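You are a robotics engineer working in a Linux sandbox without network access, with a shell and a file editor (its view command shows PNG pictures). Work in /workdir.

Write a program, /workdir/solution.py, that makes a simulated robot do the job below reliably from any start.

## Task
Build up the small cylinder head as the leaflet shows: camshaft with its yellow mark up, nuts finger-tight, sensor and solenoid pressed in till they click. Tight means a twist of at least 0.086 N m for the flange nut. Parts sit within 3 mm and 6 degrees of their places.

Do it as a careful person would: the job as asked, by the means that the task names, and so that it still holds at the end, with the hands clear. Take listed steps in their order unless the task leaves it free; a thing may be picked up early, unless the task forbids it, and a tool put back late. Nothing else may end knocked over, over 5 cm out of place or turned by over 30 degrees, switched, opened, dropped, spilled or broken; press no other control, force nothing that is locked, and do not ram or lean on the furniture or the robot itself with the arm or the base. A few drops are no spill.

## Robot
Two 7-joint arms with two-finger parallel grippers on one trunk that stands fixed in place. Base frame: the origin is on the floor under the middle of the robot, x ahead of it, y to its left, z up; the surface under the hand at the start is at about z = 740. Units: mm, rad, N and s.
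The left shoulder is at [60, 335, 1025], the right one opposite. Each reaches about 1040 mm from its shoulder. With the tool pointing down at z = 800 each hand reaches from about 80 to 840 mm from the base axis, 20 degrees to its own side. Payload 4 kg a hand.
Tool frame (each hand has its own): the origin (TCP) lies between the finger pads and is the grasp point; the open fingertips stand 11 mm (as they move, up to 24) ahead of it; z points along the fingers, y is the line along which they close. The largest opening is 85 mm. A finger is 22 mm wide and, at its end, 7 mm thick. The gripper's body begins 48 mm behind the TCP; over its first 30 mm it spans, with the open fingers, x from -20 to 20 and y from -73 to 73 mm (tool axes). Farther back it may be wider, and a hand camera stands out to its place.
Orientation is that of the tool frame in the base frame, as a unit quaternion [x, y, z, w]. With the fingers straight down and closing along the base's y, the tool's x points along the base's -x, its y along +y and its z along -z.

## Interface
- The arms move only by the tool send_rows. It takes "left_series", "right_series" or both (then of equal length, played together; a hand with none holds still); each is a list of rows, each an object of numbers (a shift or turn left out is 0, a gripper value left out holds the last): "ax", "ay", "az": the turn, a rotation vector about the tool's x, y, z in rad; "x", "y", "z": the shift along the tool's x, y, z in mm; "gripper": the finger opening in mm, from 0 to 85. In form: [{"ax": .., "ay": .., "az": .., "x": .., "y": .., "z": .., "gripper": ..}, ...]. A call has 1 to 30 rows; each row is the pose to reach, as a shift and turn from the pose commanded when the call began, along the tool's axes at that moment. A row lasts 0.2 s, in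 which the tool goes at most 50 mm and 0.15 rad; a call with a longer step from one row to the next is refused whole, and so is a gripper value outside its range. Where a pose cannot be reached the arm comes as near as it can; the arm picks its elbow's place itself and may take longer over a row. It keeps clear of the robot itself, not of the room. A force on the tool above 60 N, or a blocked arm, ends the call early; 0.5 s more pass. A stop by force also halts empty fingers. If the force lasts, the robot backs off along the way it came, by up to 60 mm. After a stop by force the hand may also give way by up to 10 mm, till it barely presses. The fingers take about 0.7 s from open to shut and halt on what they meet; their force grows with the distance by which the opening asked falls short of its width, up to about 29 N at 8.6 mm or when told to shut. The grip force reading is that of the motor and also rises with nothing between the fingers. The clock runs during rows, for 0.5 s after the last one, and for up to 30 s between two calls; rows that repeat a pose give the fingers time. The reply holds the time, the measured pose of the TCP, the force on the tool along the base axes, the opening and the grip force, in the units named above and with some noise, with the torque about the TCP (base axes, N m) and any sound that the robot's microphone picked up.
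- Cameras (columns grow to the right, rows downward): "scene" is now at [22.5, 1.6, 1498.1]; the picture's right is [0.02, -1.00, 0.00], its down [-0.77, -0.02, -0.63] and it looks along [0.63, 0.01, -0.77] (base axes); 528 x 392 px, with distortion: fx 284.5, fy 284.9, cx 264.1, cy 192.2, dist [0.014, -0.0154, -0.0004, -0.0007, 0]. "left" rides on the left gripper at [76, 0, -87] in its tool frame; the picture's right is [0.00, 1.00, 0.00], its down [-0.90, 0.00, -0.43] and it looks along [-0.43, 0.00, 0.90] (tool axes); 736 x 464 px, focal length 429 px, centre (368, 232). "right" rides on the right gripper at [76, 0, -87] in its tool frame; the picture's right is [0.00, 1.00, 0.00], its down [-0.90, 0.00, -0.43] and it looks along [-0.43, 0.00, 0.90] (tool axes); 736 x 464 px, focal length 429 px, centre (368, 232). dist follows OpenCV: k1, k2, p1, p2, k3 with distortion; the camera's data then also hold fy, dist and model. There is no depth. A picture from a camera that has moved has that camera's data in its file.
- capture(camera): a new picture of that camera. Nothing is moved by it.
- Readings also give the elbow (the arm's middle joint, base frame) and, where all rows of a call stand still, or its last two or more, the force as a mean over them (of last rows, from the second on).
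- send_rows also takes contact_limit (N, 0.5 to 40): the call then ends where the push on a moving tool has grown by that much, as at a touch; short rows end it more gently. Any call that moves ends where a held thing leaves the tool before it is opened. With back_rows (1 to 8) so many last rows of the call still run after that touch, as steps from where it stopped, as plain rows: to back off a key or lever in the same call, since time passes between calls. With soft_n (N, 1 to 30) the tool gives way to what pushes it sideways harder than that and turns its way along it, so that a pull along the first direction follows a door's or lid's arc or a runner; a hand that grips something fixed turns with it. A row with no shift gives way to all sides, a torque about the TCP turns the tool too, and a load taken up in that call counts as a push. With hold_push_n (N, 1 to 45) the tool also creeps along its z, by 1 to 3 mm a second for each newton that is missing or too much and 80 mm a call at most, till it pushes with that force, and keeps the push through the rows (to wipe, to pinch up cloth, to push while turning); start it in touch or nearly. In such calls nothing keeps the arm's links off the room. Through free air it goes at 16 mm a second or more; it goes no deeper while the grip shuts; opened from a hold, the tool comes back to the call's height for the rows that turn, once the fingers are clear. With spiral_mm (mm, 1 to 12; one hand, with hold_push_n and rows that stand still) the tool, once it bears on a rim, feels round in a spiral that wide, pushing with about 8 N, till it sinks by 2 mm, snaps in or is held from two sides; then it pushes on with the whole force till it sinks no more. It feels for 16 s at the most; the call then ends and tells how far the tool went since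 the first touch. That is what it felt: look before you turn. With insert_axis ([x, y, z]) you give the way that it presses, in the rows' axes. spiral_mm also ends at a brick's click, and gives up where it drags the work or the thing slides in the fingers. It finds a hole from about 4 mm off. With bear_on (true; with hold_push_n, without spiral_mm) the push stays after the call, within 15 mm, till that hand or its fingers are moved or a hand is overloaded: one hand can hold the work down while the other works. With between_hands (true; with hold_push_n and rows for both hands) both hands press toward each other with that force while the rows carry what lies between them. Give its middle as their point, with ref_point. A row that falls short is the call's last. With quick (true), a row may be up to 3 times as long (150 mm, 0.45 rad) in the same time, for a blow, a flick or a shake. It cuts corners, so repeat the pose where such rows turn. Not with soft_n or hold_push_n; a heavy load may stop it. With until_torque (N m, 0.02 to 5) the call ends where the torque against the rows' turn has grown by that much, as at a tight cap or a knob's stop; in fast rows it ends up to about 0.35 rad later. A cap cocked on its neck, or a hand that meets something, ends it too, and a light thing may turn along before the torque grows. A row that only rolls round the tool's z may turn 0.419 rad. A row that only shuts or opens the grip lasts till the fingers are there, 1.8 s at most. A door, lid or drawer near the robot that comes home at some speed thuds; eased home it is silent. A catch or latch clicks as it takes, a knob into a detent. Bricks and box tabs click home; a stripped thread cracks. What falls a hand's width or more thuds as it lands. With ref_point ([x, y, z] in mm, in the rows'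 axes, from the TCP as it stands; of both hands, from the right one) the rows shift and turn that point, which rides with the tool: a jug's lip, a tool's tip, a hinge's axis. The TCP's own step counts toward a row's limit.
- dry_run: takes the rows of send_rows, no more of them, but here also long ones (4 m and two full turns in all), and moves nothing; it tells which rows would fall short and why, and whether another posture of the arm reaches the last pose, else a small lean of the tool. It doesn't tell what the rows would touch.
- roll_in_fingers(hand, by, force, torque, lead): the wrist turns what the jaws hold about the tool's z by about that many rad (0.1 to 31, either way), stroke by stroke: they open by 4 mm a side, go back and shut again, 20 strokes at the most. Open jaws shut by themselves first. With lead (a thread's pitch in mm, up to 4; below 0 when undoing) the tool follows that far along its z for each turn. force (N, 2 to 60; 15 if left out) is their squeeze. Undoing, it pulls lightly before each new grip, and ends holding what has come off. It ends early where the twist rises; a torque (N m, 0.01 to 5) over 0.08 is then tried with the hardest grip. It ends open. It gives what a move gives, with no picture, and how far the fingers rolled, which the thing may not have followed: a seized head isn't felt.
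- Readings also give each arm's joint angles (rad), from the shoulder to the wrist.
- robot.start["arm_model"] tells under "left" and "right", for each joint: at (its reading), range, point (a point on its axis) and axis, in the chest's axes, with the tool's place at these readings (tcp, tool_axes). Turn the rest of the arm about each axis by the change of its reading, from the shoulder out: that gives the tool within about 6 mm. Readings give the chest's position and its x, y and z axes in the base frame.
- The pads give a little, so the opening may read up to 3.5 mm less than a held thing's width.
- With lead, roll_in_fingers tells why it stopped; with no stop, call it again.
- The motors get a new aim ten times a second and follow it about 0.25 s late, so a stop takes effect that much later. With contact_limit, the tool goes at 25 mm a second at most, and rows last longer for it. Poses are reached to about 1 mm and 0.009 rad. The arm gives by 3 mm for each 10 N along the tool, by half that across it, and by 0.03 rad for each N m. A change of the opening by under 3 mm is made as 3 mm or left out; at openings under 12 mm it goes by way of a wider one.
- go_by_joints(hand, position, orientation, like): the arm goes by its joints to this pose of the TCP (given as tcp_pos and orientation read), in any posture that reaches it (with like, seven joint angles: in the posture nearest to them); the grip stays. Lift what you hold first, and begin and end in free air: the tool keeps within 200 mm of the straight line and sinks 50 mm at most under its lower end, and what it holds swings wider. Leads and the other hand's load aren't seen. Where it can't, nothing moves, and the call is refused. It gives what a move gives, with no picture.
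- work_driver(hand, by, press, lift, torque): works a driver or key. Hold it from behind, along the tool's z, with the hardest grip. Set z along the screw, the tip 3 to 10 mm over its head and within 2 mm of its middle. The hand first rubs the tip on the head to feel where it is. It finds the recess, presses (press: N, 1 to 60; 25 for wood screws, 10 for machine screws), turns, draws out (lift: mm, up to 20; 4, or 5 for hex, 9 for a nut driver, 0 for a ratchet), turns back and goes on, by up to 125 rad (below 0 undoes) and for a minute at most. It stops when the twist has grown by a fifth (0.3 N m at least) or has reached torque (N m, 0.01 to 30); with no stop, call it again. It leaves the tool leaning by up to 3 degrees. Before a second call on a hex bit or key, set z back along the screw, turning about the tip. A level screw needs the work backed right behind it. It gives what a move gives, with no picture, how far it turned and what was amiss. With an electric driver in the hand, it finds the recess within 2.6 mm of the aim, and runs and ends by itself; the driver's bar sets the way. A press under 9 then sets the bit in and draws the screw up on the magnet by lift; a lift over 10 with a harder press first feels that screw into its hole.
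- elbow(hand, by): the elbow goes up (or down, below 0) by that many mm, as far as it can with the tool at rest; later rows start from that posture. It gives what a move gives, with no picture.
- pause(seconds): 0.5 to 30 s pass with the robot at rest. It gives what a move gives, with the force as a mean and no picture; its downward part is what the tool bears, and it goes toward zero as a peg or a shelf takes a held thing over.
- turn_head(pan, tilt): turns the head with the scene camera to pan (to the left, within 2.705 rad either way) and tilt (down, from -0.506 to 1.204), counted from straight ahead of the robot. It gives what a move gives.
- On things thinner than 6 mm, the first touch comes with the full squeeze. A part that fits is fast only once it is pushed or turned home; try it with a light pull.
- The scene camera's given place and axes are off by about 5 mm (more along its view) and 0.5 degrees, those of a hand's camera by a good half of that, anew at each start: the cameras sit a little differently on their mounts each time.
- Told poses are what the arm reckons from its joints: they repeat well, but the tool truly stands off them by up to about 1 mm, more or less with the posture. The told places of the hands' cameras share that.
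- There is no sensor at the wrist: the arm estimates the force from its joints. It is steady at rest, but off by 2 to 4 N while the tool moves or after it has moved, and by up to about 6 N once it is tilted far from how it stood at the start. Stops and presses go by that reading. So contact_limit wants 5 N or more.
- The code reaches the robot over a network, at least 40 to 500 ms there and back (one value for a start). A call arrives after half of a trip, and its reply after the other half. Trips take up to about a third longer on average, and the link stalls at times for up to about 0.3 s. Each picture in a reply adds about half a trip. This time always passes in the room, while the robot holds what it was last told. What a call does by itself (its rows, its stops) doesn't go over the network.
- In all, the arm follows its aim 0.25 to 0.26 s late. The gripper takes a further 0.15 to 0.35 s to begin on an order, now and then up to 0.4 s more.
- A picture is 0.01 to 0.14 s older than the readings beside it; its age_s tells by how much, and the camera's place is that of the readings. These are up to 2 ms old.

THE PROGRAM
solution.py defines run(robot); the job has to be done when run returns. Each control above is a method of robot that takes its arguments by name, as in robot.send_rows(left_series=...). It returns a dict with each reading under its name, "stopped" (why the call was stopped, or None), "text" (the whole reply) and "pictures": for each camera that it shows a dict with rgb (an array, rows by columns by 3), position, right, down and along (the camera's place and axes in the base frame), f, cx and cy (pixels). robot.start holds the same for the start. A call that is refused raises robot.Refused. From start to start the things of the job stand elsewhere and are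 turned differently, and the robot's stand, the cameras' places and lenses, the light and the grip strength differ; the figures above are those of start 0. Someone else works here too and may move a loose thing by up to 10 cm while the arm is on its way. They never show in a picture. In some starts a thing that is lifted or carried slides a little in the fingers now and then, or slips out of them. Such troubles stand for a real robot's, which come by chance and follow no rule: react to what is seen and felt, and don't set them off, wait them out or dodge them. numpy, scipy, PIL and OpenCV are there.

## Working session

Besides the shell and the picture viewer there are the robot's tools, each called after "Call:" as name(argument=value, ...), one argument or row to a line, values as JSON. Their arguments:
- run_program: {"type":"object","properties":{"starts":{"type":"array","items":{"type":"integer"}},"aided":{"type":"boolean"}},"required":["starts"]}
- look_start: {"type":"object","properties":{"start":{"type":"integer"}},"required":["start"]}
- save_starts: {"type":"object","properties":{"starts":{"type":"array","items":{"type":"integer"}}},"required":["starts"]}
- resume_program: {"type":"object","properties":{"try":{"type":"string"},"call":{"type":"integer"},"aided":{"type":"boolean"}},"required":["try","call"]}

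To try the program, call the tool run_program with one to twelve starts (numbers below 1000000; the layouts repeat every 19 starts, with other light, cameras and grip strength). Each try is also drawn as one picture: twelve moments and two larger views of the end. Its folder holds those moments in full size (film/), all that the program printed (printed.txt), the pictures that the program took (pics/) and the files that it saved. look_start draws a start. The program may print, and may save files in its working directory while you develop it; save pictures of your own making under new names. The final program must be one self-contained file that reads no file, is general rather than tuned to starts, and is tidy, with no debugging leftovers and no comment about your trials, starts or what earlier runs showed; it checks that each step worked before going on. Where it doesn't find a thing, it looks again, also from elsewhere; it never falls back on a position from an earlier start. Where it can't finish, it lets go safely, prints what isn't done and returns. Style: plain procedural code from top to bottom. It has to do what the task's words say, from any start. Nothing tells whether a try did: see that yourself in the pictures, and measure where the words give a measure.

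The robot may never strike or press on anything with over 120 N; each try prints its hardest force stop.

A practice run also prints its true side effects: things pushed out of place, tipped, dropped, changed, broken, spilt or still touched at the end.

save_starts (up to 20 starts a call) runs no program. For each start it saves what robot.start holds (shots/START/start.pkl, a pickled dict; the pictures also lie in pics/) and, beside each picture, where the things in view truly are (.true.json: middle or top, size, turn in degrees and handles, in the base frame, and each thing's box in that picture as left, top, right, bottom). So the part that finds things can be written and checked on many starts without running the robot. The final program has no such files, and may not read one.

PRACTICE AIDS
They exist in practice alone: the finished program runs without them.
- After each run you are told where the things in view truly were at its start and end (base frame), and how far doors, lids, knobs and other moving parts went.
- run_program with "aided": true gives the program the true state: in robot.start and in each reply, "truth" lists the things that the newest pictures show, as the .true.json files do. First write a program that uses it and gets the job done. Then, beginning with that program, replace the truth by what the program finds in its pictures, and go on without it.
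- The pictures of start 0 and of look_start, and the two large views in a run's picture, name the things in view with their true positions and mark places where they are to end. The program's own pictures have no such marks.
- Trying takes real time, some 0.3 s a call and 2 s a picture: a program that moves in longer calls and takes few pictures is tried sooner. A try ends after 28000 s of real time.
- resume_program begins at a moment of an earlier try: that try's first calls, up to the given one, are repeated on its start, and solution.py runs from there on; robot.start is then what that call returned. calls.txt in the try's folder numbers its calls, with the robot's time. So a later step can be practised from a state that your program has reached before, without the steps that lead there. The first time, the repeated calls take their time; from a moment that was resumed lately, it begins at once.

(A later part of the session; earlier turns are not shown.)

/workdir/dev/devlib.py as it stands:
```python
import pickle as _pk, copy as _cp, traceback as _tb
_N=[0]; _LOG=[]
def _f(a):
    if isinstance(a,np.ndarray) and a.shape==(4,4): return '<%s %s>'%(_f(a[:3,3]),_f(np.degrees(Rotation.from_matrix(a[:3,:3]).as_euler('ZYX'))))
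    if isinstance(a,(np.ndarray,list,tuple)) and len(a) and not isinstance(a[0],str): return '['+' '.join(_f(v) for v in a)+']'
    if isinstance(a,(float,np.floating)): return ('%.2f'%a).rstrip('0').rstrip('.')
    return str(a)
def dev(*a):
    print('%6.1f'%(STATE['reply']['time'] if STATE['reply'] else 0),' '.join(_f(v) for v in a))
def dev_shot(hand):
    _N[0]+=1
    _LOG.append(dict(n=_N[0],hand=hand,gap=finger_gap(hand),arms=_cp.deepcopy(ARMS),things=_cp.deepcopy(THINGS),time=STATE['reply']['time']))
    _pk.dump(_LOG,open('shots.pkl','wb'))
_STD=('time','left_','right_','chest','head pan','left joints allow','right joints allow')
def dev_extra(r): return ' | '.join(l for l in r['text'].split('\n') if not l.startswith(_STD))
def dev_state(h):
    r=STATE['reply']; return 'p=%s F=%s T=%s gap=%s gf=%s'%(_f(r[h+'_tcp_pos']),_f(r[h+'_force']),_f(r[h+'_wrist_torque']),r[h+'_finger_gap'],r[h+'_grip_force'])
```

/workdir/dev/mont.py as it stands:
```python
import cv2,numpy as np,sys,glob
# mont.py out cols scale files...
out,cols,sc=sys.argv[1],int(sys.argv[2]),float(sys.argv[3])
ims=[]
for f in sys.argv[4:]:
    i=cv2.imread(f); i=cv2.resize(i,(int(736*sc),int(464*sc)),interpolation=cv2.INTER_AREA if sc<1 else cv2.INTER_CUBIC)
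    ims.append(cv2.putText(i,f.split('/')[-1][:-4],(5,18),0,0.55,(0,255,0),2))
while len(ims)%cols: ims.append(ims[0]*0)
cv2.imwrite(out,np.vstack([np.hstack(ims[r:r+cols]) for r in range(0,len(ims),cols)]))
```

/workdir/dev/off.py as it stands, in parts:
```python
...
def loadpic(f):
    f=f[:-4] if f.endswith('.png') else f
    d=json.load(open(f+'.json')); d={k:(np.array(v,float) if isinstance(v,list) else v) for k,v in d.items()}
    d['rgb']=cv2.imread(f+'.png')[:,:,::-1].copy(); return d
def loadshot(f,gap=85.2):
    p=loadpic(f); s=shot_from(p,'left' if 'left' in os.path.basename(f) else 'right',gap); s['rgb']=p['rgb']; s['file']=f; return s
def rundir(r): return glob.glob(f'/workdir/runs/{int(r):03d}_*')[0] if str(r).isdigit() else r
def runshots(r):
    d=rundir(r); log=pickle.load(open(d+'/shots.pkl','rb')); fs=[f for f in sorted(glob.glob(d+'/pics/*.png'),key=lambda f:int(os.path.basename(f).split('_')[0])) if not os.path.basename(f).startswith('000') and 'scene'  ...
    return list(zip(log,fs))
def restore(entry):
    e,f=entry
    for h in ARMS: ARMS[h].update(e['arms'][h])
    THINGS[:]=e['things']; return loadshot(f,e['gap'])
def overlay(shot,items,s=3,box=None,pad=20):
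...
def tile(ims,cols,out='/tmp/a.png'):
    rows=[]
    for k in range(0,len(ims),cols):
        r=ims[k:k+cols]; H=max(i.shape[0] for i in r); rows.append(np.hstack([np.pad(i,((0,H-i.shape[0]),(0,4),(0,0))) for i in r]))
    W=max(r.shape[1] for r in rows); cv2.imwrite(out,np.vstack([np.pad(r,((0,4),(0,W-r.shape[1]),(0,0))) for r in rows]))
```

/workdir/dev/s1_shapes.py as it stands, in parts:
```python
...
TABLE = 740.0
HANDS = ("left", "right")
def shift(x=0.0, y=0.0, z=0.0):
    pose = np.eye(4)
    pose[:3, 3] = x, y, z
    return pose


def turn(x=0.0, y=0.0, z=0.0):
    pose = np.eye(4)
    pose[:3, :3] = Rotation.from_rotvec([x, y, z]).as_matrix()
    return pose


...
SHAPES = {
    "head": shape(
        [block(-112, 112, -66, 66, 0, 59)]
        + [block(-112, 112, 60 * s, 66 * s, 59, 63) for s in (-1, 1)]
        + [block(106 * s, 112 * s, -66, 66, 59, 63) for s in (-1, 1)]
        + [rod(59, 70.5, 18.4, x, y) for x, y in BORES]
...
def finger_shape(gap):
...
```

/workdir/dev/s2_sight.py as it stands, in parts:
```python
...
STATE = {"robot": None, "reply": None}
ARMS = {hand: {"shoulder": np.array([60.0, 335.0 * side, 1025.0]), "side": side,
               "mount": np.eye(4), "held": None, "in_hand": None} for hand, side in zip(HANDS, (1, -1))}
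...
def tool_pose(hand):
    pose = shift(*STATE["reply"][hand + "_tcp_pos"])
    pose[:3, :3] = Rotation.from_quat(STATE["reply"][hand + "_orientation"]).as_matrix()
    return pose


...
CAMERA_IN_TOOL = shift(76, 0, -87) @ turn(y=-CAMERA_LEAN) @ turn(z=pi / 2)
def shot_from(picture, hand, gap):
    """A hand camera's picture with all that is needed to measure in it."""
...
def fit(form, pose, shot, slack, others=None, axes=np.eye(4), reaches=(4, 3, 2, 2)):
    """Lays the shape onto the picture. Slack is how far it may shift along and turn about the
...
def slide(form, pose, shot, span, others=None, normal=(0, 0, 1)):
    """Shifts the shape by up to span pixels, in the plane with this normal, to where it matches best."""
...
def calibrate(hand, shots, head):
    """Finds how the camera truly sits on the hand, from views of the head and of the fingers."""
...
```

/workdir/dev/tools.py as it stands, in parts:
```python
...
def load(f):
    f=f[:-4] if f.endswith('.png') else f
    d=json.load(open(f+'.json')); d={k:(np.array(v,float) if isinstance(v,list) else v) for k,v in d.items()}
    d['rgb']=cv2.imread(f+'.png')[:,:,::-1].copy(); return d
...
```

Call:
run_program(
  starts=[13,17,26,29,31,35],
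  aided=true,
)

```text
start 13: the program ran to its end; ended at 108 s after 37 calls; force stops 0; side effects: none; picture: runs/008_start13/film.png
truly, at the start (base frame, mm): small cylinder head middle [604.0, -36.0, 804.0], turned -76.0 degrees; bucket tappet middle [785.0, -331.0, 752.0], turned -142.0 degrees; bucket tappet middle [478.0, -343.0, 752.0], turned -26.0 degrees; bucket tappet middle [561.0, -205.0, 752.0], turned -178.0 degrees; bucket tappet middle [496.0, -154.0, 752.0], turned -136.0 degrees; short camshaft middle [504.0, 231.0, 785.0], turned -86.0 degrees; camshaft bearing cap middle [597.0, 186.0, 750.0], turned 121.0 degrees; camshaft bearing cap middle [409.0, -18.0, 750.0], turned -86.0 degrees; flange nut middle [450.0, -271.0, 746.0], turned -13.0 degrees; flange nut middle [476.0, -59.0, 746.0], turned -8.0 degrees; flange nut middle [616.0, -426.0, 746.0], turned -87.0 degrees; flange nut middle [532.0, -482.0, 746.0], turned -154.0 degrees; cam sensor middle [421.0, -207.0, 752.0], turned -83.0 degrees; oil solenoid middle [604.0, -295.0, 758.0], turned 42.0 degrees; sensor stand middle [622.0, -300.0, 755.0], turned -101.0 degrees; camshaft rest middle [505.0, 216.0, 763.0], turned -86.0 degrees
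truly, at the end (base frame, mm): small cylinder head middle [604.0, -36.0, 804.0], turned -76.0 degrees; bucket tappet middle [785.0, -331.0, 752.0], turned -142.0 degrees; bucket tappet middle [478.0, -343.0, 752.0], turned -26.0 degrees; bucket tappet middle [561.0, -205.0, 752.0], turned -178.0 degrees; bucket tappet middle [496.0, -154.0, 752.0], turned -136.0 degrees; short camshaft middle [504.0, 231.0, 785.0], turned -86.0 degrees; camshaft bearing cap middle [597.0, 186.0, 750.0], turned 121.0 degrees; camshaft bearing cap middle [409.0, -18.0, 750.0], turned -86.0 degrees; flange nut middle [450.0, -271.0, 746.0], turned -13.0 degrees; flange nut middle [476.0, -59.0, 746.0], turned -8.0 degrees; flange nut middle [532.0, -482.0, 746.0], turned -154.0 degrees; cam sensor middle [421.0, -207.0, 752.0], turned -83.0 degrees; oil solenoid middle [604.0, -295.0, 758.0], turned 42.0 degrees
  44.9 calibrated left [-1.09 -1.86 4.54] [-0.02 0.29 0] head [605.03 -36.8 740.51] -76.48 views [-0.14 0.04 -0.03 0.09 -0.15 0.06 0.06 0.11 0.01]
  44.9 0.87
  58.4 left True <[368.66 270 1038.81] [-0 -25.4 180]> dt 6.3 0.17 [-2.02 0.32 -2.6 2.2 0.52 0.9 -0.84] [-1.92 0.33 -2.43 2.18 0.55 0.88 -0.78]
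  88.6 calibrated right [-0.31 1.48 -2.77] [0.16 0.47 0.16] head [604.87 -36.36 740.08] -76.42 views [-0.13 0.21 0.05 0.01 -0.05 0.08 0.12 -0.16 -0.12]
  88.6 0.86
 104.0 right True <[368.66 -270 1038.81] [-0 -25.4 180]> dt 6.3 0.17 [-2.02 0.32 -2.6 2.2 0.52 0.9 -0.84] [-1.93 0.33 -2.44 2.18 0.55 0.88 -0.78]

start 17: the program ran to its end; ended at 109 s after 37 calls; force stops 0; side effects: none; picture: runs/008_start17/film.png
truly, at the start (base frame, mm): small cylinder head middle [545.0, 65.0, 804.0], turned -92.0 degrees; bucket tappet middle [649.0, 0.0, 752.0], turned 74.0 degrees; bucket tappet middle [392.0, 130.0, 752.0], turned -75.0 degrees; bucket tappet middle [358.0, -251.0, 752.0], turned -141.0 degrees; bucket tappet middle [566.0, -437.0, 752.0], turned -23.0 degrees; short camshaft middle [619.0, 376.0, 785.0], turned -93.0 degrees; camshaft bearing cap middle [498.0, 248.0, 750.0], turned 7.0 degrees; camshaft bearing cap middle [548.0, 449.0, 750.0], turned -173.0 degrees; flange nut middle [431.0, 19.0, 746.0], turned -84.0 degrees; flange nut middle [504.0, -97.0, 746.0], turned 130.0 degrees; flange nut middle [637.0, -47.0, 746.0], turned 111.0 degrees; flange nut middle [358.0, -202.0, 746.0], turned -49.0 degrees; cam sensor middle [598.0, -189.0, 758.0], turned -92.0 degrees; oil solenoid middle [483.0, -261.0, 752.0], turned -78.0 degrees; sensor stand middle [611.0, -185.0, 755.0], turned -98.0 degrees
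truly, at the end (base frame, mm): small cylinder head middle [545.0, 65.0, 804.0], turned -92.0 degrees; bucket tappet middle [392.0, 130.0, 752.0], turned -75.0 degrees; bucket tappet middle [358.0, -251.0, 752.0], turned -141.0 degrees; bucket tappet middle [566.0, -437.0, 752.0], turned -23.0 degrees; short camshaft middle [619.0, 376.0, 785.0], turned -93.0 degrees; camshaft bearing cap middle [498.0, 248.0, 750.0], turned 7.0 degrees; camshaft bearing cap middle [548.0, 449.0, 750.0], turned -173.0 degrees; flange nut middle [431.0, 19.0, 746.0], turned -84.0 degrees; flange nut middle [358.0, -202.0, 746.0], turned -49.0 degrees; cam sensor middle [598.0, -189.0, 758.0], turned -92.0 degrees; oil solenoid middle [483.0, -261.0, 752.0], turned -78.0 degrees; camshaft rest middle [619.0, 361.0, 763.0], turned -93.0 degrees
  45.7 calibrated left [-1.18 2.03 -0.68] [0.35 -0.12 0.02] head [545.93 65.95 740.28] -91.94 views [-0.05 0 -0.02 0.04 -0.16 -0.03 0 0.16 0.07]
  45.7 0.88
  59.4 left True <[368.66 270 1038.81] [-0 -25.4 180]> dt 6.1 0.15 [-2.02 0.32 -2.6 2.2 0.52 0.9 -0.84] [-1.93 0.33 -2.45 2.18 0.55 0.88 -0.79]
  90.0 calibrated right [2.71 0.48 -2.12] [-0.2 0.33 -0.17] head [544.85 66.25 739.78] -91.96 views [-0.09 0.17 -0.05 -0.07 -0.1 0.04 0.16 -0.07 -0.01]
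  90.0 0.91
 105.3 right True <[368.66 -270 1038.81] [-0 -25.4 180]> dt 6.2 0.17 [-2.02 0.32 -2.6 2.2 0.52 0.9 -0.84] [-1.92 0.34 -2.44 2.18 0.56 0.88 -0.79]

start 26: the program ran to its end; ended at 103 s after 37 calls; force stops 0; side effects: none; picture: runs/008_start26/film.png
truly, at the start (base frame, mm): small cylinder head middle [569.0, 74.0, 804.0], turned -117.0 degrees; bucket tappet middle [498.0, -135.0, 752.0], turned 104.0 degrees; bucket tappet middle [439.0, 109.0, 752.0], turned 11.0 degrees; bucket tappet middle [685.0, -286.0, 752.0], turned -149.0 degrees; bucket tappet middle [425.0, -149.0, 752.0], turned -88.0 degrees; short camshaft middle [757.0, 350.0, 785.0], turned -91.0 degrees; camshaft bearing cap middle [520.0, 360.0, 750.0], turned 165.0 degrees; camshaft bearing cap middle [616.0, 346.0, 750.0], turned 148.0 degrees; flange nut middle [362.0, -78.0, 746.0], turned 57.0 degrees; flange nut middle [421.0, -236.0, 746.0], turned -103.0 degrees; flange nut middle [529.0, -353.0, 746.0], turned 15.0 degrees; flange nut middle [689.0, -110.0, 746.0], turned -106.0 degrees; cam sensor middle [472.0, -320.0, 752.0], turned -167.0 degrees; oil solenoid middle [715.0, 24.0, 752.0], turned -11.0 degrees; sensor stand middle [600.0, -194.0, 755.0], turned -103.0 degrees; camshaft rest middle [757.0, 335.0, 763.0], turned -91.0 degrees
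truly, at the end (base frame, mm): small cylinder head middle [569.0, 74.0, 804.0], turned -117.0 degrees; bucket tappet middle [498.0, -135.0, 752.0], turned 104.0 degrees; bucket tappet middle [439.0, 109.0, 752.0], turned 11.0 degrees; bucket tappet middle [685.0, -286.0, 752.0], turned -149.0 degrees; bucket tappet middle [425.0, -149.0, 752.0], turned -88.0 degrees; short camshaft middle [757.0, 350.0, 785.0], turned -91.0 degrees; camshaft bearing cap middle [520.0, 360.0, 750.0], turned 165.0 degrees; camshaft bearing cap middle [616.0, 346.0, 750.0], turned 148.0 degrees; flange nut middle [362.0, -78.0, 746.0], turned 57.0 degrees; flange nut middle [421.0, -236.0, 746.0], turned -103.0 degrees; flange nut middle [529.0, -353.0, 746.0], turned 15.0 degrees; cam sensor middle [472.0, -320.0, 752.0], turned -167.0 degrees; oil solenoid middle [715.0, 24.0, 752.0], turned -11.0 degrees
  43.2 calibrated left [1.15 -2.26 -0.7] [-0.16 0.2 -0.05] head [569.37 73.37 740.21] -117.06 views [-0.07 -0.09 0.06 0.07 -0.04 -0.01 -0.01 0.13 -0.03]
  43.2 0.89
  56.1 left True <[368.66 270 1038.81] [-0 -25.4 180]> dt 5.8 0.17 [-2.02 0.32 -2.6 2.2 0.52 0.9 -0.84] [-1.92 0.33 -2.44 2.18 0.55 0.88 -0.78]
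  84.8 calibrated right [-2.58 -2.43 -6.72] [-0.17 0.13 0.15] head [569.16 73.6 740.82] -117.05 views [-0.11 0.22 -0.06 0.1 -0.19 0.05 0.01 -0.03 0.08]
  84.8 0.81
  99.2 right True <[368.66 -270 1038.81] [-0 -25.4 180]> dt 5.9 0.17 [-2.02 0.32 -2.6 2.2 0.52 0.9 -0.84] [-1.92 0.33 -2.44 2.18 0.55 0.88 -0.78]

start 29: the program ran to its end; ended at 112 s after 37 calls; force stops 0; side effects: none; picture: runs/008_start29/film.png
truly, at the start (base frame, mm): small cylinder head middle [556.0, 127.0, 804.0], turned 177.0 degrees; bucket tappet middle [544.0, -166.0, 752.0], turned 127.0 degrees; bucket tappet middle [791.0, -140.0, 752.0], turned 169.0 degrees; bucket tappet middle [702.0, -126.0, 752.0], turned -9.0 degrees; bucket tappet middle [453.0, -86.0, 752.0], turned 150.0 degrees; short camshaft middle [605.0, 454.0, 785.0], turned -82.0 degrees; camshaft bearing cap middle [561.0, 255.0, 750.0], turned 90.0 degrees; camshaft bearing cap middle [467.0, 376.0, 750.0], turned -175.0 degrees; flange nut middle [553.0, -258.0, 746.0], turned 47.0 degrees; flange nut middle [504.0, 1.0, 746.0], turned 129.0 degrees; flange nut middle [374.0, -200.0, 746.0], turned 52.0 degrees; flange nut middle [357.0, -97.0, 746.0], turned -171.0 degrees; cam sensor middle [418.0, -277.0, 752.0], turned -160.0 degrees; oil solenoid middle [573.0, -91.0, 752.0], turned -148.0 degrees; sensor stand middle [618.0, -156.0, 755.0], turned -90.0 degrees; camshaft rest middle [608.0, 439.0, 763.0], turned -82.0 degrees
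truly, at the end (base frame, mm): small cylinder head middle [556.0, 127.0, 804.0], turned 177.0 degrees; bucket tappet middle [544.0, -166.0, 752.0], turned 127.0 degrees; bucket tappet middle [791.0, -140.0, 752.0], turned 169.0 degrees; bucket tappet middle [702.0, -126.0, 752.0], turned -9.0 degrees; bucket tappet middle [453.0, -86.0, 752.0], turned 150.0 degrees; short camshaft middle [605.0, 454.0, 785.0], turned -82.0 degrees; camshaft bearing cap middle [561.0, 255.0, 750.0], turned 90.0 degrees; camshaft bearing cap middle [467.0, 376.0, 750.0], turned -175.0 degrees; flange nut middle [553.0, -258.0, 746.0], turned 47.0 degrees; flange nut middle [504.0, 1.0, 746.0], turned 129.0 degrees; flange nut middle [374.0, -200.0, 746.0], turned 52.0 degrees; flange nut middle [357.0, -97.0, 746.0], turned -171.0 degrees; cam sensor middle [418.0, -277.0, 752.0], turned -160.0 degrees; oil solenoid middle [573.0, -91.0, 752.0], turned -148.0 degrees; camshaft rest middle [608.0, 439.0, 763.0], turned -82.0 degrees
  46.6 calibrated left [0.97 -1.84 -2.45] [-0.12 -0.13 -0.09] head [556.29 126.36 740.04] 177.42 views [0.01 -0.17 0.08 -0.02 0.17 0.01 0.02 -0 -0.1]
  46.6 0.9
  61.0 left True <[368.66 270 1038.81] [-0 -25.4 180]> dt 6.4 0.16 [-2.02 0.32 -2.6 2.2 0.52 0.9 -0.84] [-1.93 0.33 -2.44 2.18 0.55 0.88 -0.78]
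  92.1 calibrated right [-2.75 -1.03 -4.76] [0.13 0.12 -0.05] head [556.2 127.02 740.32] 177.38 views [-0.15 -0.07 0.03 0.17 -0.19 -0.01 -0.01 0.25 0.01]
  92.1 0.8
 107.7 right True <[368.66 -270 1038.81] [-0 -25.4 180]> dt 6.4 0.16 [-2.02 0.32 -2.6 2.2 0.52 0.9 -0.84] [-1.93 0.33 -2.44 2.18 0.55 0.88 -0.79]

start 31: the program ran to its end; ended at 110 s after 37 calls; force stops 0; side effects: none; picture: runs/008_start31/film.png
truly, at the start (base frame, mm): small cylinder head middle [613.0, 90.0, 804.0], turned 80.0 degrees; bucket tappet middle [481.0, -166.0, 752.0], turned -120.0 degrees; bucket tappet middle [364.0, -88.0, 752.0], turned 116.0 degrees; bucket tappet middle [595.0, -300.0, 752.0], turned -115.0 degrees; bucket tappet middle [449.0, -83.0, 752.0], turned -11.0 degrees; short camshaft middle [721.0, 417.0, 785.0], turned -103.0 degrees; camshaft bearing cap middle [685.0, 255.0, 750.0], turned -106.0 degrees; camshaft bearing cap middle [537.0, 406.0, 750.0], turned 13.0 degrees; flange nut middle [648.0, -80.0, 746.0], turned 92.0 degrees; flange nut middle [527.0, 171.0, 746.0], turned 170.0 degrees; flange nut middle [420.0, -182.0, 746.0], turned 109.0 degrees; flange nut middle [332.0, -241.0, 746.0], turned -3.0 degrees; cam sensor middle [399.0, 17.0, 752.0], turned 124.0 degrees; oil solenoid middle [490.0, 114.0, 752.0], turned 53.0 degrees; sensor stand middle [577.0, -156.0, 755.0], turned -104.0 degrees; leaflet middle [862.0, -37.0, 849.0], turned -105.0 degrees
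truly, at the end (base frame, mm): small cylinder head middle [613.0, 90.0, 804.0], turned 80.0 degrees; bucket tappet middle [481.0, -166.0, 752.0], turned -120.0 degrees; bucket tappet middle [364.0, -88.0, 752.0], turned 116.0 degrees; bucket tappet middle [595.0, -300.0, 752.0], turned -115.0 degrees; bucket tappet middle [449.0, -83.0, 752.0], turned -11.0 degrees; short camshaft middle [721.0, 417.0, 785.0], turned -103.0 degrees; camshaft bearing cap middle [685.0, 255.0, 750.0], turned -106.0 degrees; camshaft bearing cap middle [537.0, 406.0, 750.0], turned 13.0 degrees; flange nut middle [527.0, 171.0, 746.0], turned 170.0 degrees; flange nut middle [420.0, -182.0, 746.0], turned 109.0 degrees; flange nut middle [332.0, -241.0, 746.0], turned -3.0 degrees; cam sensor middle [399.0, 17.0, 752.0], turned 124.0 degrees; oil solenoid middle [490.0, 114.0, 752.0], turned 53.0 degrees
  46.2 calibrated left [2.3 -0.12 -0.19] [0.19 -0.15 0.08] head [612.06 90.41 739.89] 79.85 views [-0.11 -0.03 -0.06 0.04 0.27 -0.06 0.07 -0.24 0.1]
  46.2 0.88
  59.9 left True <[368.66 270 1038.81] [-0 -25.4 180]> dt 6.2 0.16 [-2.02 0.32 -2.6 2.2 0.52 0.9 -0.84] [-1.93 0.33 -2.45 2.18 0.55 0.88 -0.79]
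  90.5 calibrated right [-1.5 1.97 -8.19] [0.16 0.42 -0.3] head [613.77 89.72 740.63] 79.91 views [0.23 -0.13 0.15 0.06 -0.02 -0.04 -0.29 0.16 -0.05]
  90.5 0.87
 105.9 right True <[368.66 -270 1038.81] [-0 -25.4 180]> dt 6.4 0.17 [-2.02 0.32 -2.6 2.2 0.52 0.9 -0.84] [-1.92 0.33 -2.44 2.18 0.55 0.89 -0.78]

start 35: the program ran to its end; ended at 104 s after 37 calls; force stops 0; side effects: none; picture: runs/008_start35/film.png
truly, at the start (base frame, mm): small cylinder head middle [533.0, -32.0, 804.0], turned -78.0 degrees; bucket tappet middle [419.0, -12.0, 752.0], turned -177.0 degrees; bucket tappet middle [727.0, -297.0, 752.0], turned -84.0 degrees; bucket tappet middle [541.0, -315.0, 752.0], turned 43.0 degrees; bucket tappet middle [446.0, -362.0, 752.0], turned -140.0 degrees; short camshaft middle [449.0, 294.0, 785.0], turned -90.0 degrees; camshaft bearing cap middle [676.0, 354.0, 750.0], turned 136.0 degrees; camshaft bearing cap middle [595.0, 159.0, 750.0], turned -142.0 degrees; flange nut middle [714.0, -206.0, 746.0], turned 97.0 degrees; flange nut middle [435.0, -317.0, 746.0], turned -144.0 degrees; flange nut middle [664.0, -100.0, 746.0], turned -9.0 degrees; flange nut middle [695.0, -422.0, 746.0], turned 97.0 degrees; cam sensor middle [530.0, -224.0, 752.0], turned -10.0 degrees; oil solenoid middle [481.0, -234.0, 752.0], turned 111.0 degrees; camshaft rest middle [449.0, 279.0, 763.0], turned -90.0 degrees; sensor stand middle [648.0, -284.0, 755.0], turned -83.0 degrees
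truly, at the end (base frame, mm): small cylinder head middle [533.0, -32.0, 804.0], turned -78.0 degrees; bucket tappet middle [419.0, -12.0, 752.0], turned -177.0 degrees; bucket tappet middle [727.0, -297.0, 752.0], turned -84.0 degrees; bucket tappet middle [541.0, -315.0, 752.0], turned 43.0 degrees; bucket tappet middle [446.0, -362.0, 752.0], turned -140.0 degrees; short camshaft middle [449.0, 294.0, 785.0], turned -90.0 degrees; camshaft bearing cap middle [676.0, 354.0, 750.0], turned 136.0 degrees; camshaft bearing cap middle [595.0, 159.0, 750.0], turned -142.0 degrees; flange nut middle [435.0, -317.0, 746.0], turned -144.0 degrees; flange nut middle [695.0, -422.0, 746.0], turned 97.0 degrees; cam sensor middle [530.0, -224.0, 752.0], turned -10.0 degrees; oil solenoid middle [481.0, -234.0, 752.0], turned 111.0 degrees; camshaft rest middle [449.0, 279.0, 763.0], turned -90.0 degrees
  43.5 calibrated left [-2.44 -0.76 3.49] [0.03 0.19 0.05] head [532.69 -32.31 740.02] -78.15 views [-0.16 0.14 0.01 0.18 -0.19 0.04 -0.02 0.05 -0.06]
  43.5 0.82
  56.6 left True <[368.66 270 1038.81] [-0 -25.4 180]> dt 6 0.16 [-2.02 0.32 -2.6 2.2 0.52 0.9 -0.84] [-1.93 0.33 -2.44 2.18 0.56 0.88 -0.79]
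  86.0 calibrated right [-0.44 0.39 -2.53] [0.15 0.45 -0.23] head [532.97 -31.83 740.44] -78.1 views [-0.07 0.23 0.02 -0.02 -0.08 -0.02 0.08 -0.15 0.03]
  86.0 0.85
 100.8 right True <[368.66 -270 1038.81] [-0 -25.4 180]> dt 6 0.17 [-2.02 0.32 -2.6 2.2 0.52 0.9 -0.84] [-1.92 0.33 -2.44 2.18 0.56 0.88 -0.79]
```

```bash
cd /workdir; ls runs; python3 dev/mont.py /tmp/a.png 3 0.7 $(for d in runs/00[78]_*; do ls $d/pics/*_left.png | sed -n 2p; done)
```

```text
002_start1
003_start0
004_start0
005_start0
006_start0
007_start1
007_start5
008_start13
008_start17
008_start26
008_start29
008_start31
008_start35
```

View /tmp/a.png

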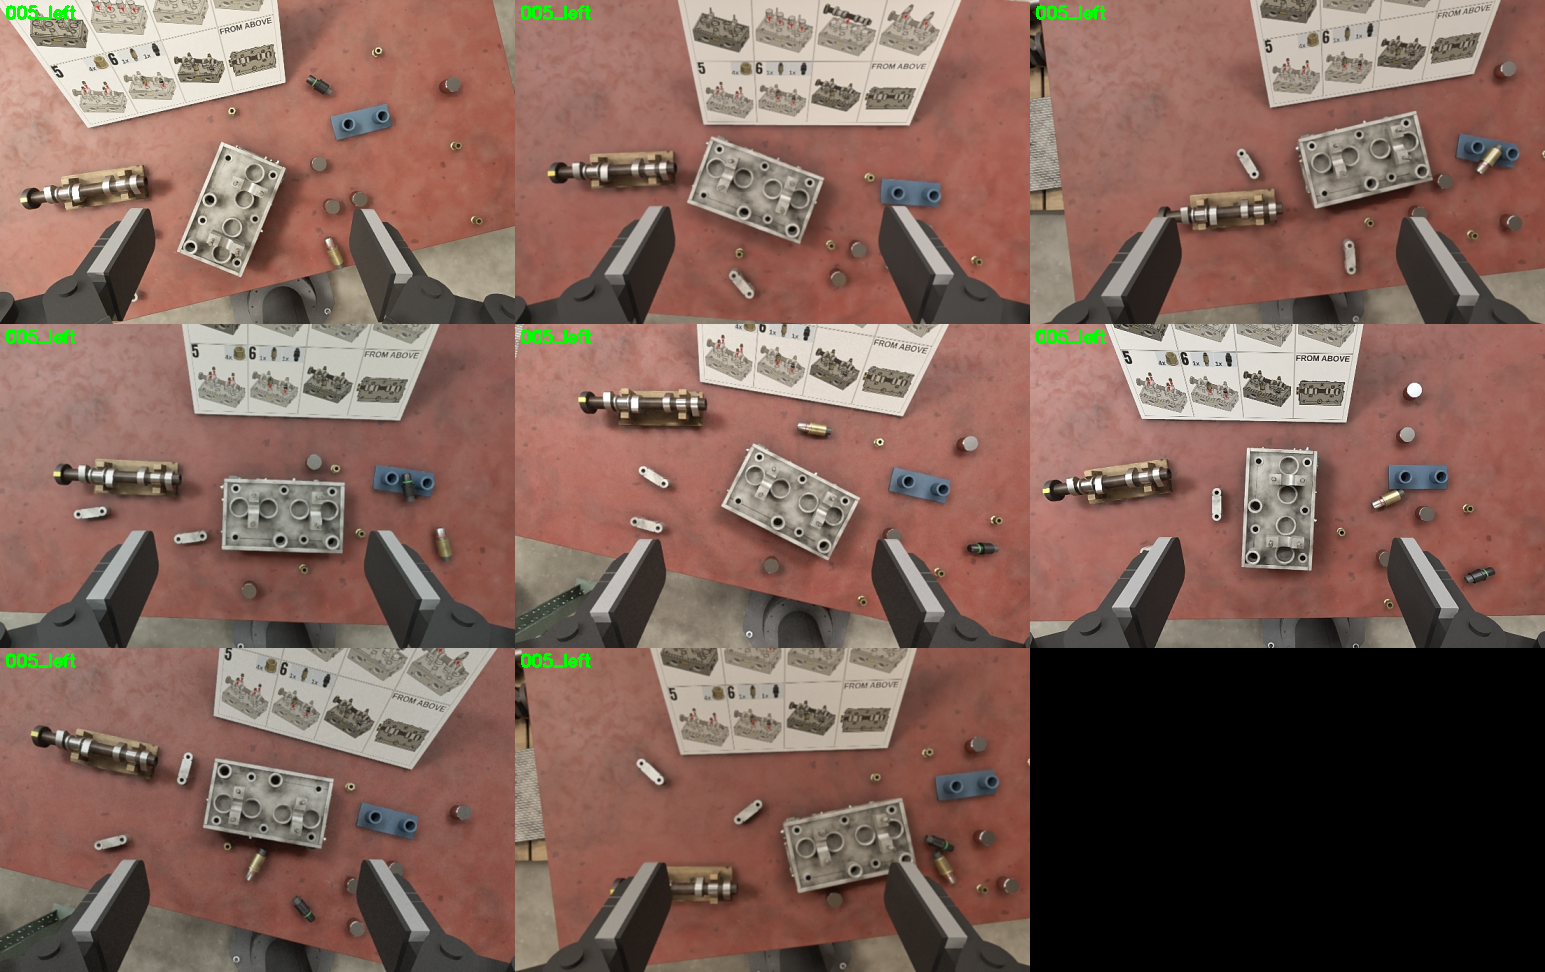

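```bash
cd /workdir/dev; cat > /tmp/t1.py <<'E'
import sys; sys.path.insert(0,'/workdir/dev')
from off import *
ims=[]
for r,k in (('007_start1',4),('008_start31',9)):
    S=runshots('/workdir/runs/'+r)
    s=restore(S[k]); print(S[k][1],s['f'],s['centre'],ARMS[s['hand']]['mount'][:3,3])
    im=overlay(s,[(finger_shape(s['gap']),s['tool'],None)],3,box=(100,280,636,464))
    ims.append(im)
tile(ims,1)
E
python3 /tmp/t1.py
```

```text
/workdir/runs/007_start1/pics/023_left.png 428.8 [368. 232.] [ 2.68935961 -0.62850746 -8.30256802]
/workdir/runs/008_start31/pics/045_right.png 428.8 [368. 232.] [-1.49878287  1.97810591 -8.18125715]
```

View /tmp/a.png

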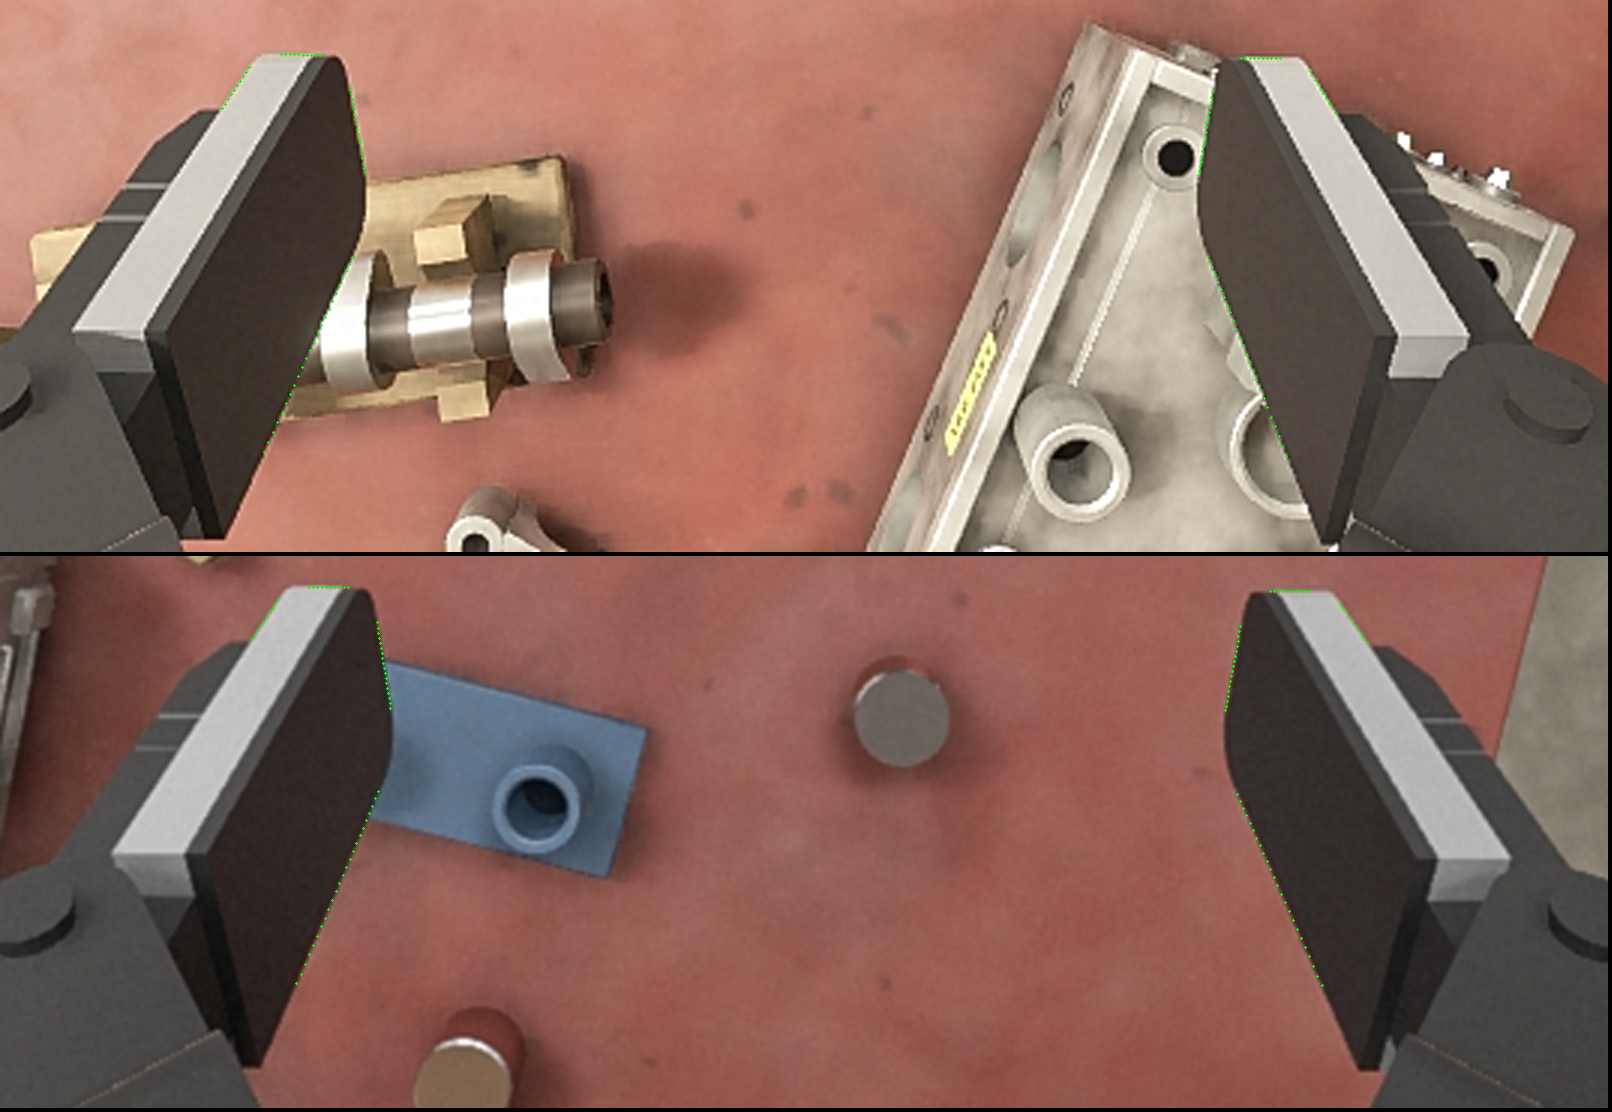

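```bash
cd /workdir/dev; cat > /tmp/t1.py <<'E'
import sys; sys.path.insert(0,'/workdir/dev')
from off import *
def truthof(r):
    T=pickle.load(open(rundir(r)+'/truth.pkl','rb')); return T
r='/workdir/runs/007_start1'
S=runshots(r); T=truthof(r)
t=[t for t in T if t['name']=='small cylinder head'][0]; print(t)
head=shift(*t['centre'][:2],TABLE)@turn(z=np.radians(t['yaw']))
shots=[restore(S[k]) for k in (1,2,3)]
for it in range(3):
    h,sc=calibrate('left',shots,head); print(ARMS['left']['mount'][:3,3],sc)
for k in (0,1,2,3,4,5):
    s=loadshot(S[k][1]); p=slide(SHAPES['head'],h,s,10,[])[0]; p,sc=fit(SHAPES['head'],p,s,(5,5,8,.002,.002,.05),[]); dev(k,p,sc,s['told'])
E
python3 /tmp/t1.py; cat /workdir/runs/007_start1/pics/023_left.json | head -c 600; grep -c . /workdir/runs/007_start1/calls.txt
```

```text
{'name': 'small cylinder head', 'centre': [508.0, 156.0, 804.0], 'size': [224.0, 132.0, 127.0], 'yaw': 158.0, 'tilt': 0, 'foot_top_z': [740.0, 867.0]}
   0.0 calibrated left [2.7 -0.64 -8.3] [-0.02 -0.16 -0.16] head [508.14 155.98 736.62] 157.91 views [0.16 -0.06 -0.17 -0.02 -0.01 -0.01 -0.14 0.08 -0.12]
[ 2.68935961 -0.62850746 -8.30256802] 0.8976167853114744
   0.0 calibrated left [-0 -0.01 -0] [0 -0 -0] head [508.14 155.98 736.62] 157.91 views [0.16 -0.06 -0.17 -0.02 -0.01 -0.01 -0.14 0.08 -0.12]
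[ 2.69050645 -0.63008488 -8.30740713] 0.8977423254905156
   0.0 calibrated left [-0.01 -0 0] [0 -0 0] head [508.14 155.98 736.62] 157.91 views [0.16 -0.06 -0.17 -0.02 -0.01 -0.01 -0.14 0.08 -0.12]
[ 2.69131735 -0.62964263 -8.30636761] 0.89768859687873
   0.0 0 <[508.92 156.77 736.3] [157.91 0.02 -0.01]> 0.88 <[599.9 110.2 1356.7] [-90.03 -0.21 179.81]>
   0.0 1 <[508.04 156.09 736.26] [157.9 0.05 -0.02]> 0.9 <[508.6 165.8 1111.1] [173.59 -0 179.87]>
   0.0 2 <[508.21 156.01 736.6] [157.9 0.05 -0.05]> 0.89 <[497.7 159.1 1111.7] [-111.94 0.2 -179.93]>
   0.0 3 <[508.26 155.89 736.39] [157.93 0.01 -0.05]> 0.9 <[501.7 147.7 1112] [-37.4 -0.05 179.92]>
   0.0 4 <[508.53 156.15 736.28] [158 0.02 -0.02]> 0.87 <[690.1 270 1146] [-89.73 -0.23 179.76]>
   0.0 5 <[508.53 156.24 736.73] [157.92 0.01 -0.04]> 0.91 <[399.7 269.1 1146.3] [-90.02 0.22 179.92]>
{"position": [690.1, 270.0, 1146.0], "right": [0.0047, -1.0, 0.004], "down": [-1.0, -0.0047, 0.0043], "along": [-0.0042, -0.004, -1.0], "f": 428.8, "cx": 368.0, "cy": 232.0, "age_s": 0.045}37
```

```bash
cd /workdir/dev; cat > /tmp/t1.py <<'E'
import sys; sys.path.insert(0,'/workdir/dev')
from off import *
for n in range(19):
    st=pickle.load(open(f'/workdir/shots/{n}/start.pkl','rb')); STATE['reply']=st
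    o=[]
    for h in HANDS:
        s=shot_from(st['pictures'][h],h,85); o.append(inv(CAMERA_IN_TOOL)@inv(tool_pose(h))@s['told'])
    dev(n,*o,s['f'],s['centre'])
for r in sorted(glob.glob('/workdir/runs/00[78]*')):
    S=runshots(r); dev(r,[loadpic(S[k][1])['position'] for k in (0,4,5,9,10)])
E
python3 /tmp/t1.py; sed -n 18,26p /workdir/runs/007_start1/calls.txt | cut -c1-300
```

```text
   0.0 0 <[0.4 -0.45 -0.16] [0.04 0.01 -0.11]> <[-0.77 -0.32 -0.43] [0.05 -0.08 -0.11]> 428.8 [368 232]
   0.0 1 <[0.8 -0.19 3.9] [-0.06 -0 -0.13]> <[-1 -0.23 -0.22] [0.02 0.03 -0.1]> 428.8 [368 232]
   0.0 2 <[0.75 -0.19 -0.31] [-0.07 0.01 -0.08]> <[-1.13 -0.05 -0.42] [-0.08 0.01 -0.01]> 428.8 [368 232]
   0.0 3 <[0.25 -0.36 -0.17] [-0.04 0.01 -0.05]> <[-1.2 -0.23 -0.22] [-0.04 0.07 -0.06]> 428.8 [368 232]
   0.0 4 <[0.6 -0.18 -0.25] [0 0.07 -0.18]> <[-0.9 -0.23 -0.44] [0.01 0.08 -0.17]> 428.8 [368 232]
   0.0 5 <[0.5 0.13 -0.39] [-0.04 -0.03 -0.11]> <[-0.97 -0.1 -0.26] [0.02 -0.02 -0.11]> 428.8 [368 232]
   0.0 6 <[0.7 0.04 -0.09] [0.07 0.05 -0.17]> <[-0.8 -0.05 -0.36] [0.09 0.13 -0.15]> 428.8 [368 232]
   0.0 7 <[0.5 -0.23 -0.44] [-0.1 -0.05 -0.09]> <[-1.1 -0.1 -0.32] [-0.03 -0.03 -0.13]> 428.8 [368 232]
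   0.0 8 <[0.5 -0.05 -0.42] [0.01 0.07 -0.05]> <[-0.5 0.04 -0.31] [0.03 0.07 -0.16]> 428.8 [368 232]
   0.0 9 <[0.37 0.08 -0.46] [-0.01 0.04 -0.07]> <[-1.28 0.05 -0.15] [0.03 -0.06 -0.08]> 428.8 [368 232]
   0.0 10 <[0.63 -0.09 -0.04] [0 -0.04 -0.16]> <[-1.15 -0.41 -0.08] [0.07 0.01 -0.14]> 428.8 [368 232]
   0.0 11 <[0.67 0.08 -0.35] [0.03 -0.12 -0.15]> <[-1.35 -0.24 -0.44] [0.05 -0.09 -0.09]> 428.8 [368 232]
   0.0 12 <[0.68 0.31 -0.41] [0.05 -0.08 -0.04]> <[-0.75 -0.01 -0.45] [0 -0.02 -0.07]> 428.8 [368 232]
   0.0 13 <[0.65 -0.1 -0.33] [-0.09 0.02 -0.06]> <[-1.15 0.09 -0.24] [-0.12 -0.01 -0.03]> 428.8 [368 232]
   0.0 14 <[0.53 -0 -0.22] [-0.07 -0.05 -0.06]> <[-1.1 -0.28 -0.35] [-0.11 0.07 -0.11]> 428.8 [368 232]
   0.0 15 <[0.68 -0.22 -0.05] [0.08 0.07 -0.07]> <[-0.9 -0.32 -0.49] [-0 0.12 -0.06]> 428.8 [368 232]
   0.0 16 <[0.48 -0.23 -0.28] [0.08 0.1 -0.08]> <[-1.15 -0.14 -0.4] [0.01 0.07 -0.15]> 428.8 [368 232]
   0.0 17 <[0.25 -0.19 -0.53] [0.05 0 -0.13]> <[-1.13 -0.23 -0.22] [0.05 0.02 -0.07]> 428.8 [368 232]
   0.0 18 <[0.55 -0.18 -0.09] [0.02 0.01 -0.09]> <[-1.1 -0.27 -0.19] [-0.03 0.03 -0.07]> 428.8 [368 232]
   0.0 /workdir/runs/007_start1 [[599.9 110.2 1356.7] [690.1 270 1146] [399.7 269.1 1146.3] [689.9 -268.5 1150.6] [400.2 -268.9 1150.4]]
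   0.0 /workdir/runs/007_start5 [[600.2 109.4 1360.2] [690.2 269.5 1150.4] [399.6 269.1 1150.3] [689.5 -268.8 1150.6] [400 -268.9 1150.3]]
   0.0 /workdir/runs/008_start13 [[599.8 109.2 1360.1] [690.3 269.6 1150.3] [400.8 269.7 1150.3] [690.2 -268.2 1150.4] [400.5 -269.3 1150.4]]
   0.0 /workdir/runs/008_start17 [[600.1 108.9 1360.1] [690.4 269.6 1150.4] [400 269.6 1150.7] [690.6 -269.5 1150.2] [399.7 -269.5 1151]]
   0.0 /workdir/runs/008_start26 [[600.4 109.2 1360.1] [690 269.7 1150] [399.9 270.1 1150.2] [690.4 -268.4 1150.1] [400.7 -269.1 1150.2]]
   0.0 /workdir/runs/008_start29 [[599.8 109.2 1360] [690.4 269.3 1150.2] [400.6 269.5 1150.3] [690.5 -268.2 1150.4] [400 -269.4 1150.5]]
   0.0 /workdir/runs/008_start31 [[600.6 109.5 1360.6] [690.1 269.1 1150.3] [400 269.1 1150.5] [690.6 -268.8 1150] [400.7 -269 1151]]
   0.0 /workdir/runs/008_start35 [[600.3 108.7 1359.8] [690.7 270.2 1150.2] [399.8 269.2 1150.7] [690.7 -269.1 1150.4] [399.8 -269.2 1150.7]]
18 56.2 s go_by_joints
19 56.3 s capture
20 59.3 s go_by_joints
21 68.0 s go_by_joints
22 69.0 s send_rows
23 69.2 s capture
24 70.3 s send_rows
25 75.1 s go_by_joints
26 76.2 s send_rows
```

```bash
cd /workdir/dev; cat > /tmp/t1.py <<'E'
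import sys; sys.path.insert(0,'/workdir/dev')
from off import *
ims=[]
for r,k in (('007_start1',9),('007_start5',10),('008_start13',9),('008_start17',10),('008_start29',9),('008_start35',9)):
    S=runshots('/workdir/runs/'+r); s=restore(S[k])
    c=np.log(s['colours']+12); q=c[...,0]-2*c[...,1]+c[...,2]
    lv=np.percentile(q,75); print(r,lv)
    ims.append(cv2.resize(s['rgb'][...,::-1],None,fx=.55,fy=.55,interpolation=cv2.INTER_AREA))
    z=np.clip(q/lv*200,0,255).astype(np.uint8); m=np.dstack([z,z,z]); m[q<0.45*lv]=(0,90,255)
    ims.append(cv2.resize(m,None,fx=.55,fy=.55,interpolation=cv2.INTER_AREA))
tile(ims,4)
E
python3 /tmp/t1.py
```

```text
007_start1 0.23568857
007_start5 0.32372308
008_start13 0.31767905
008_start17 0.3084985
008_start29 0.3089577
008_start35 0.3088212
```

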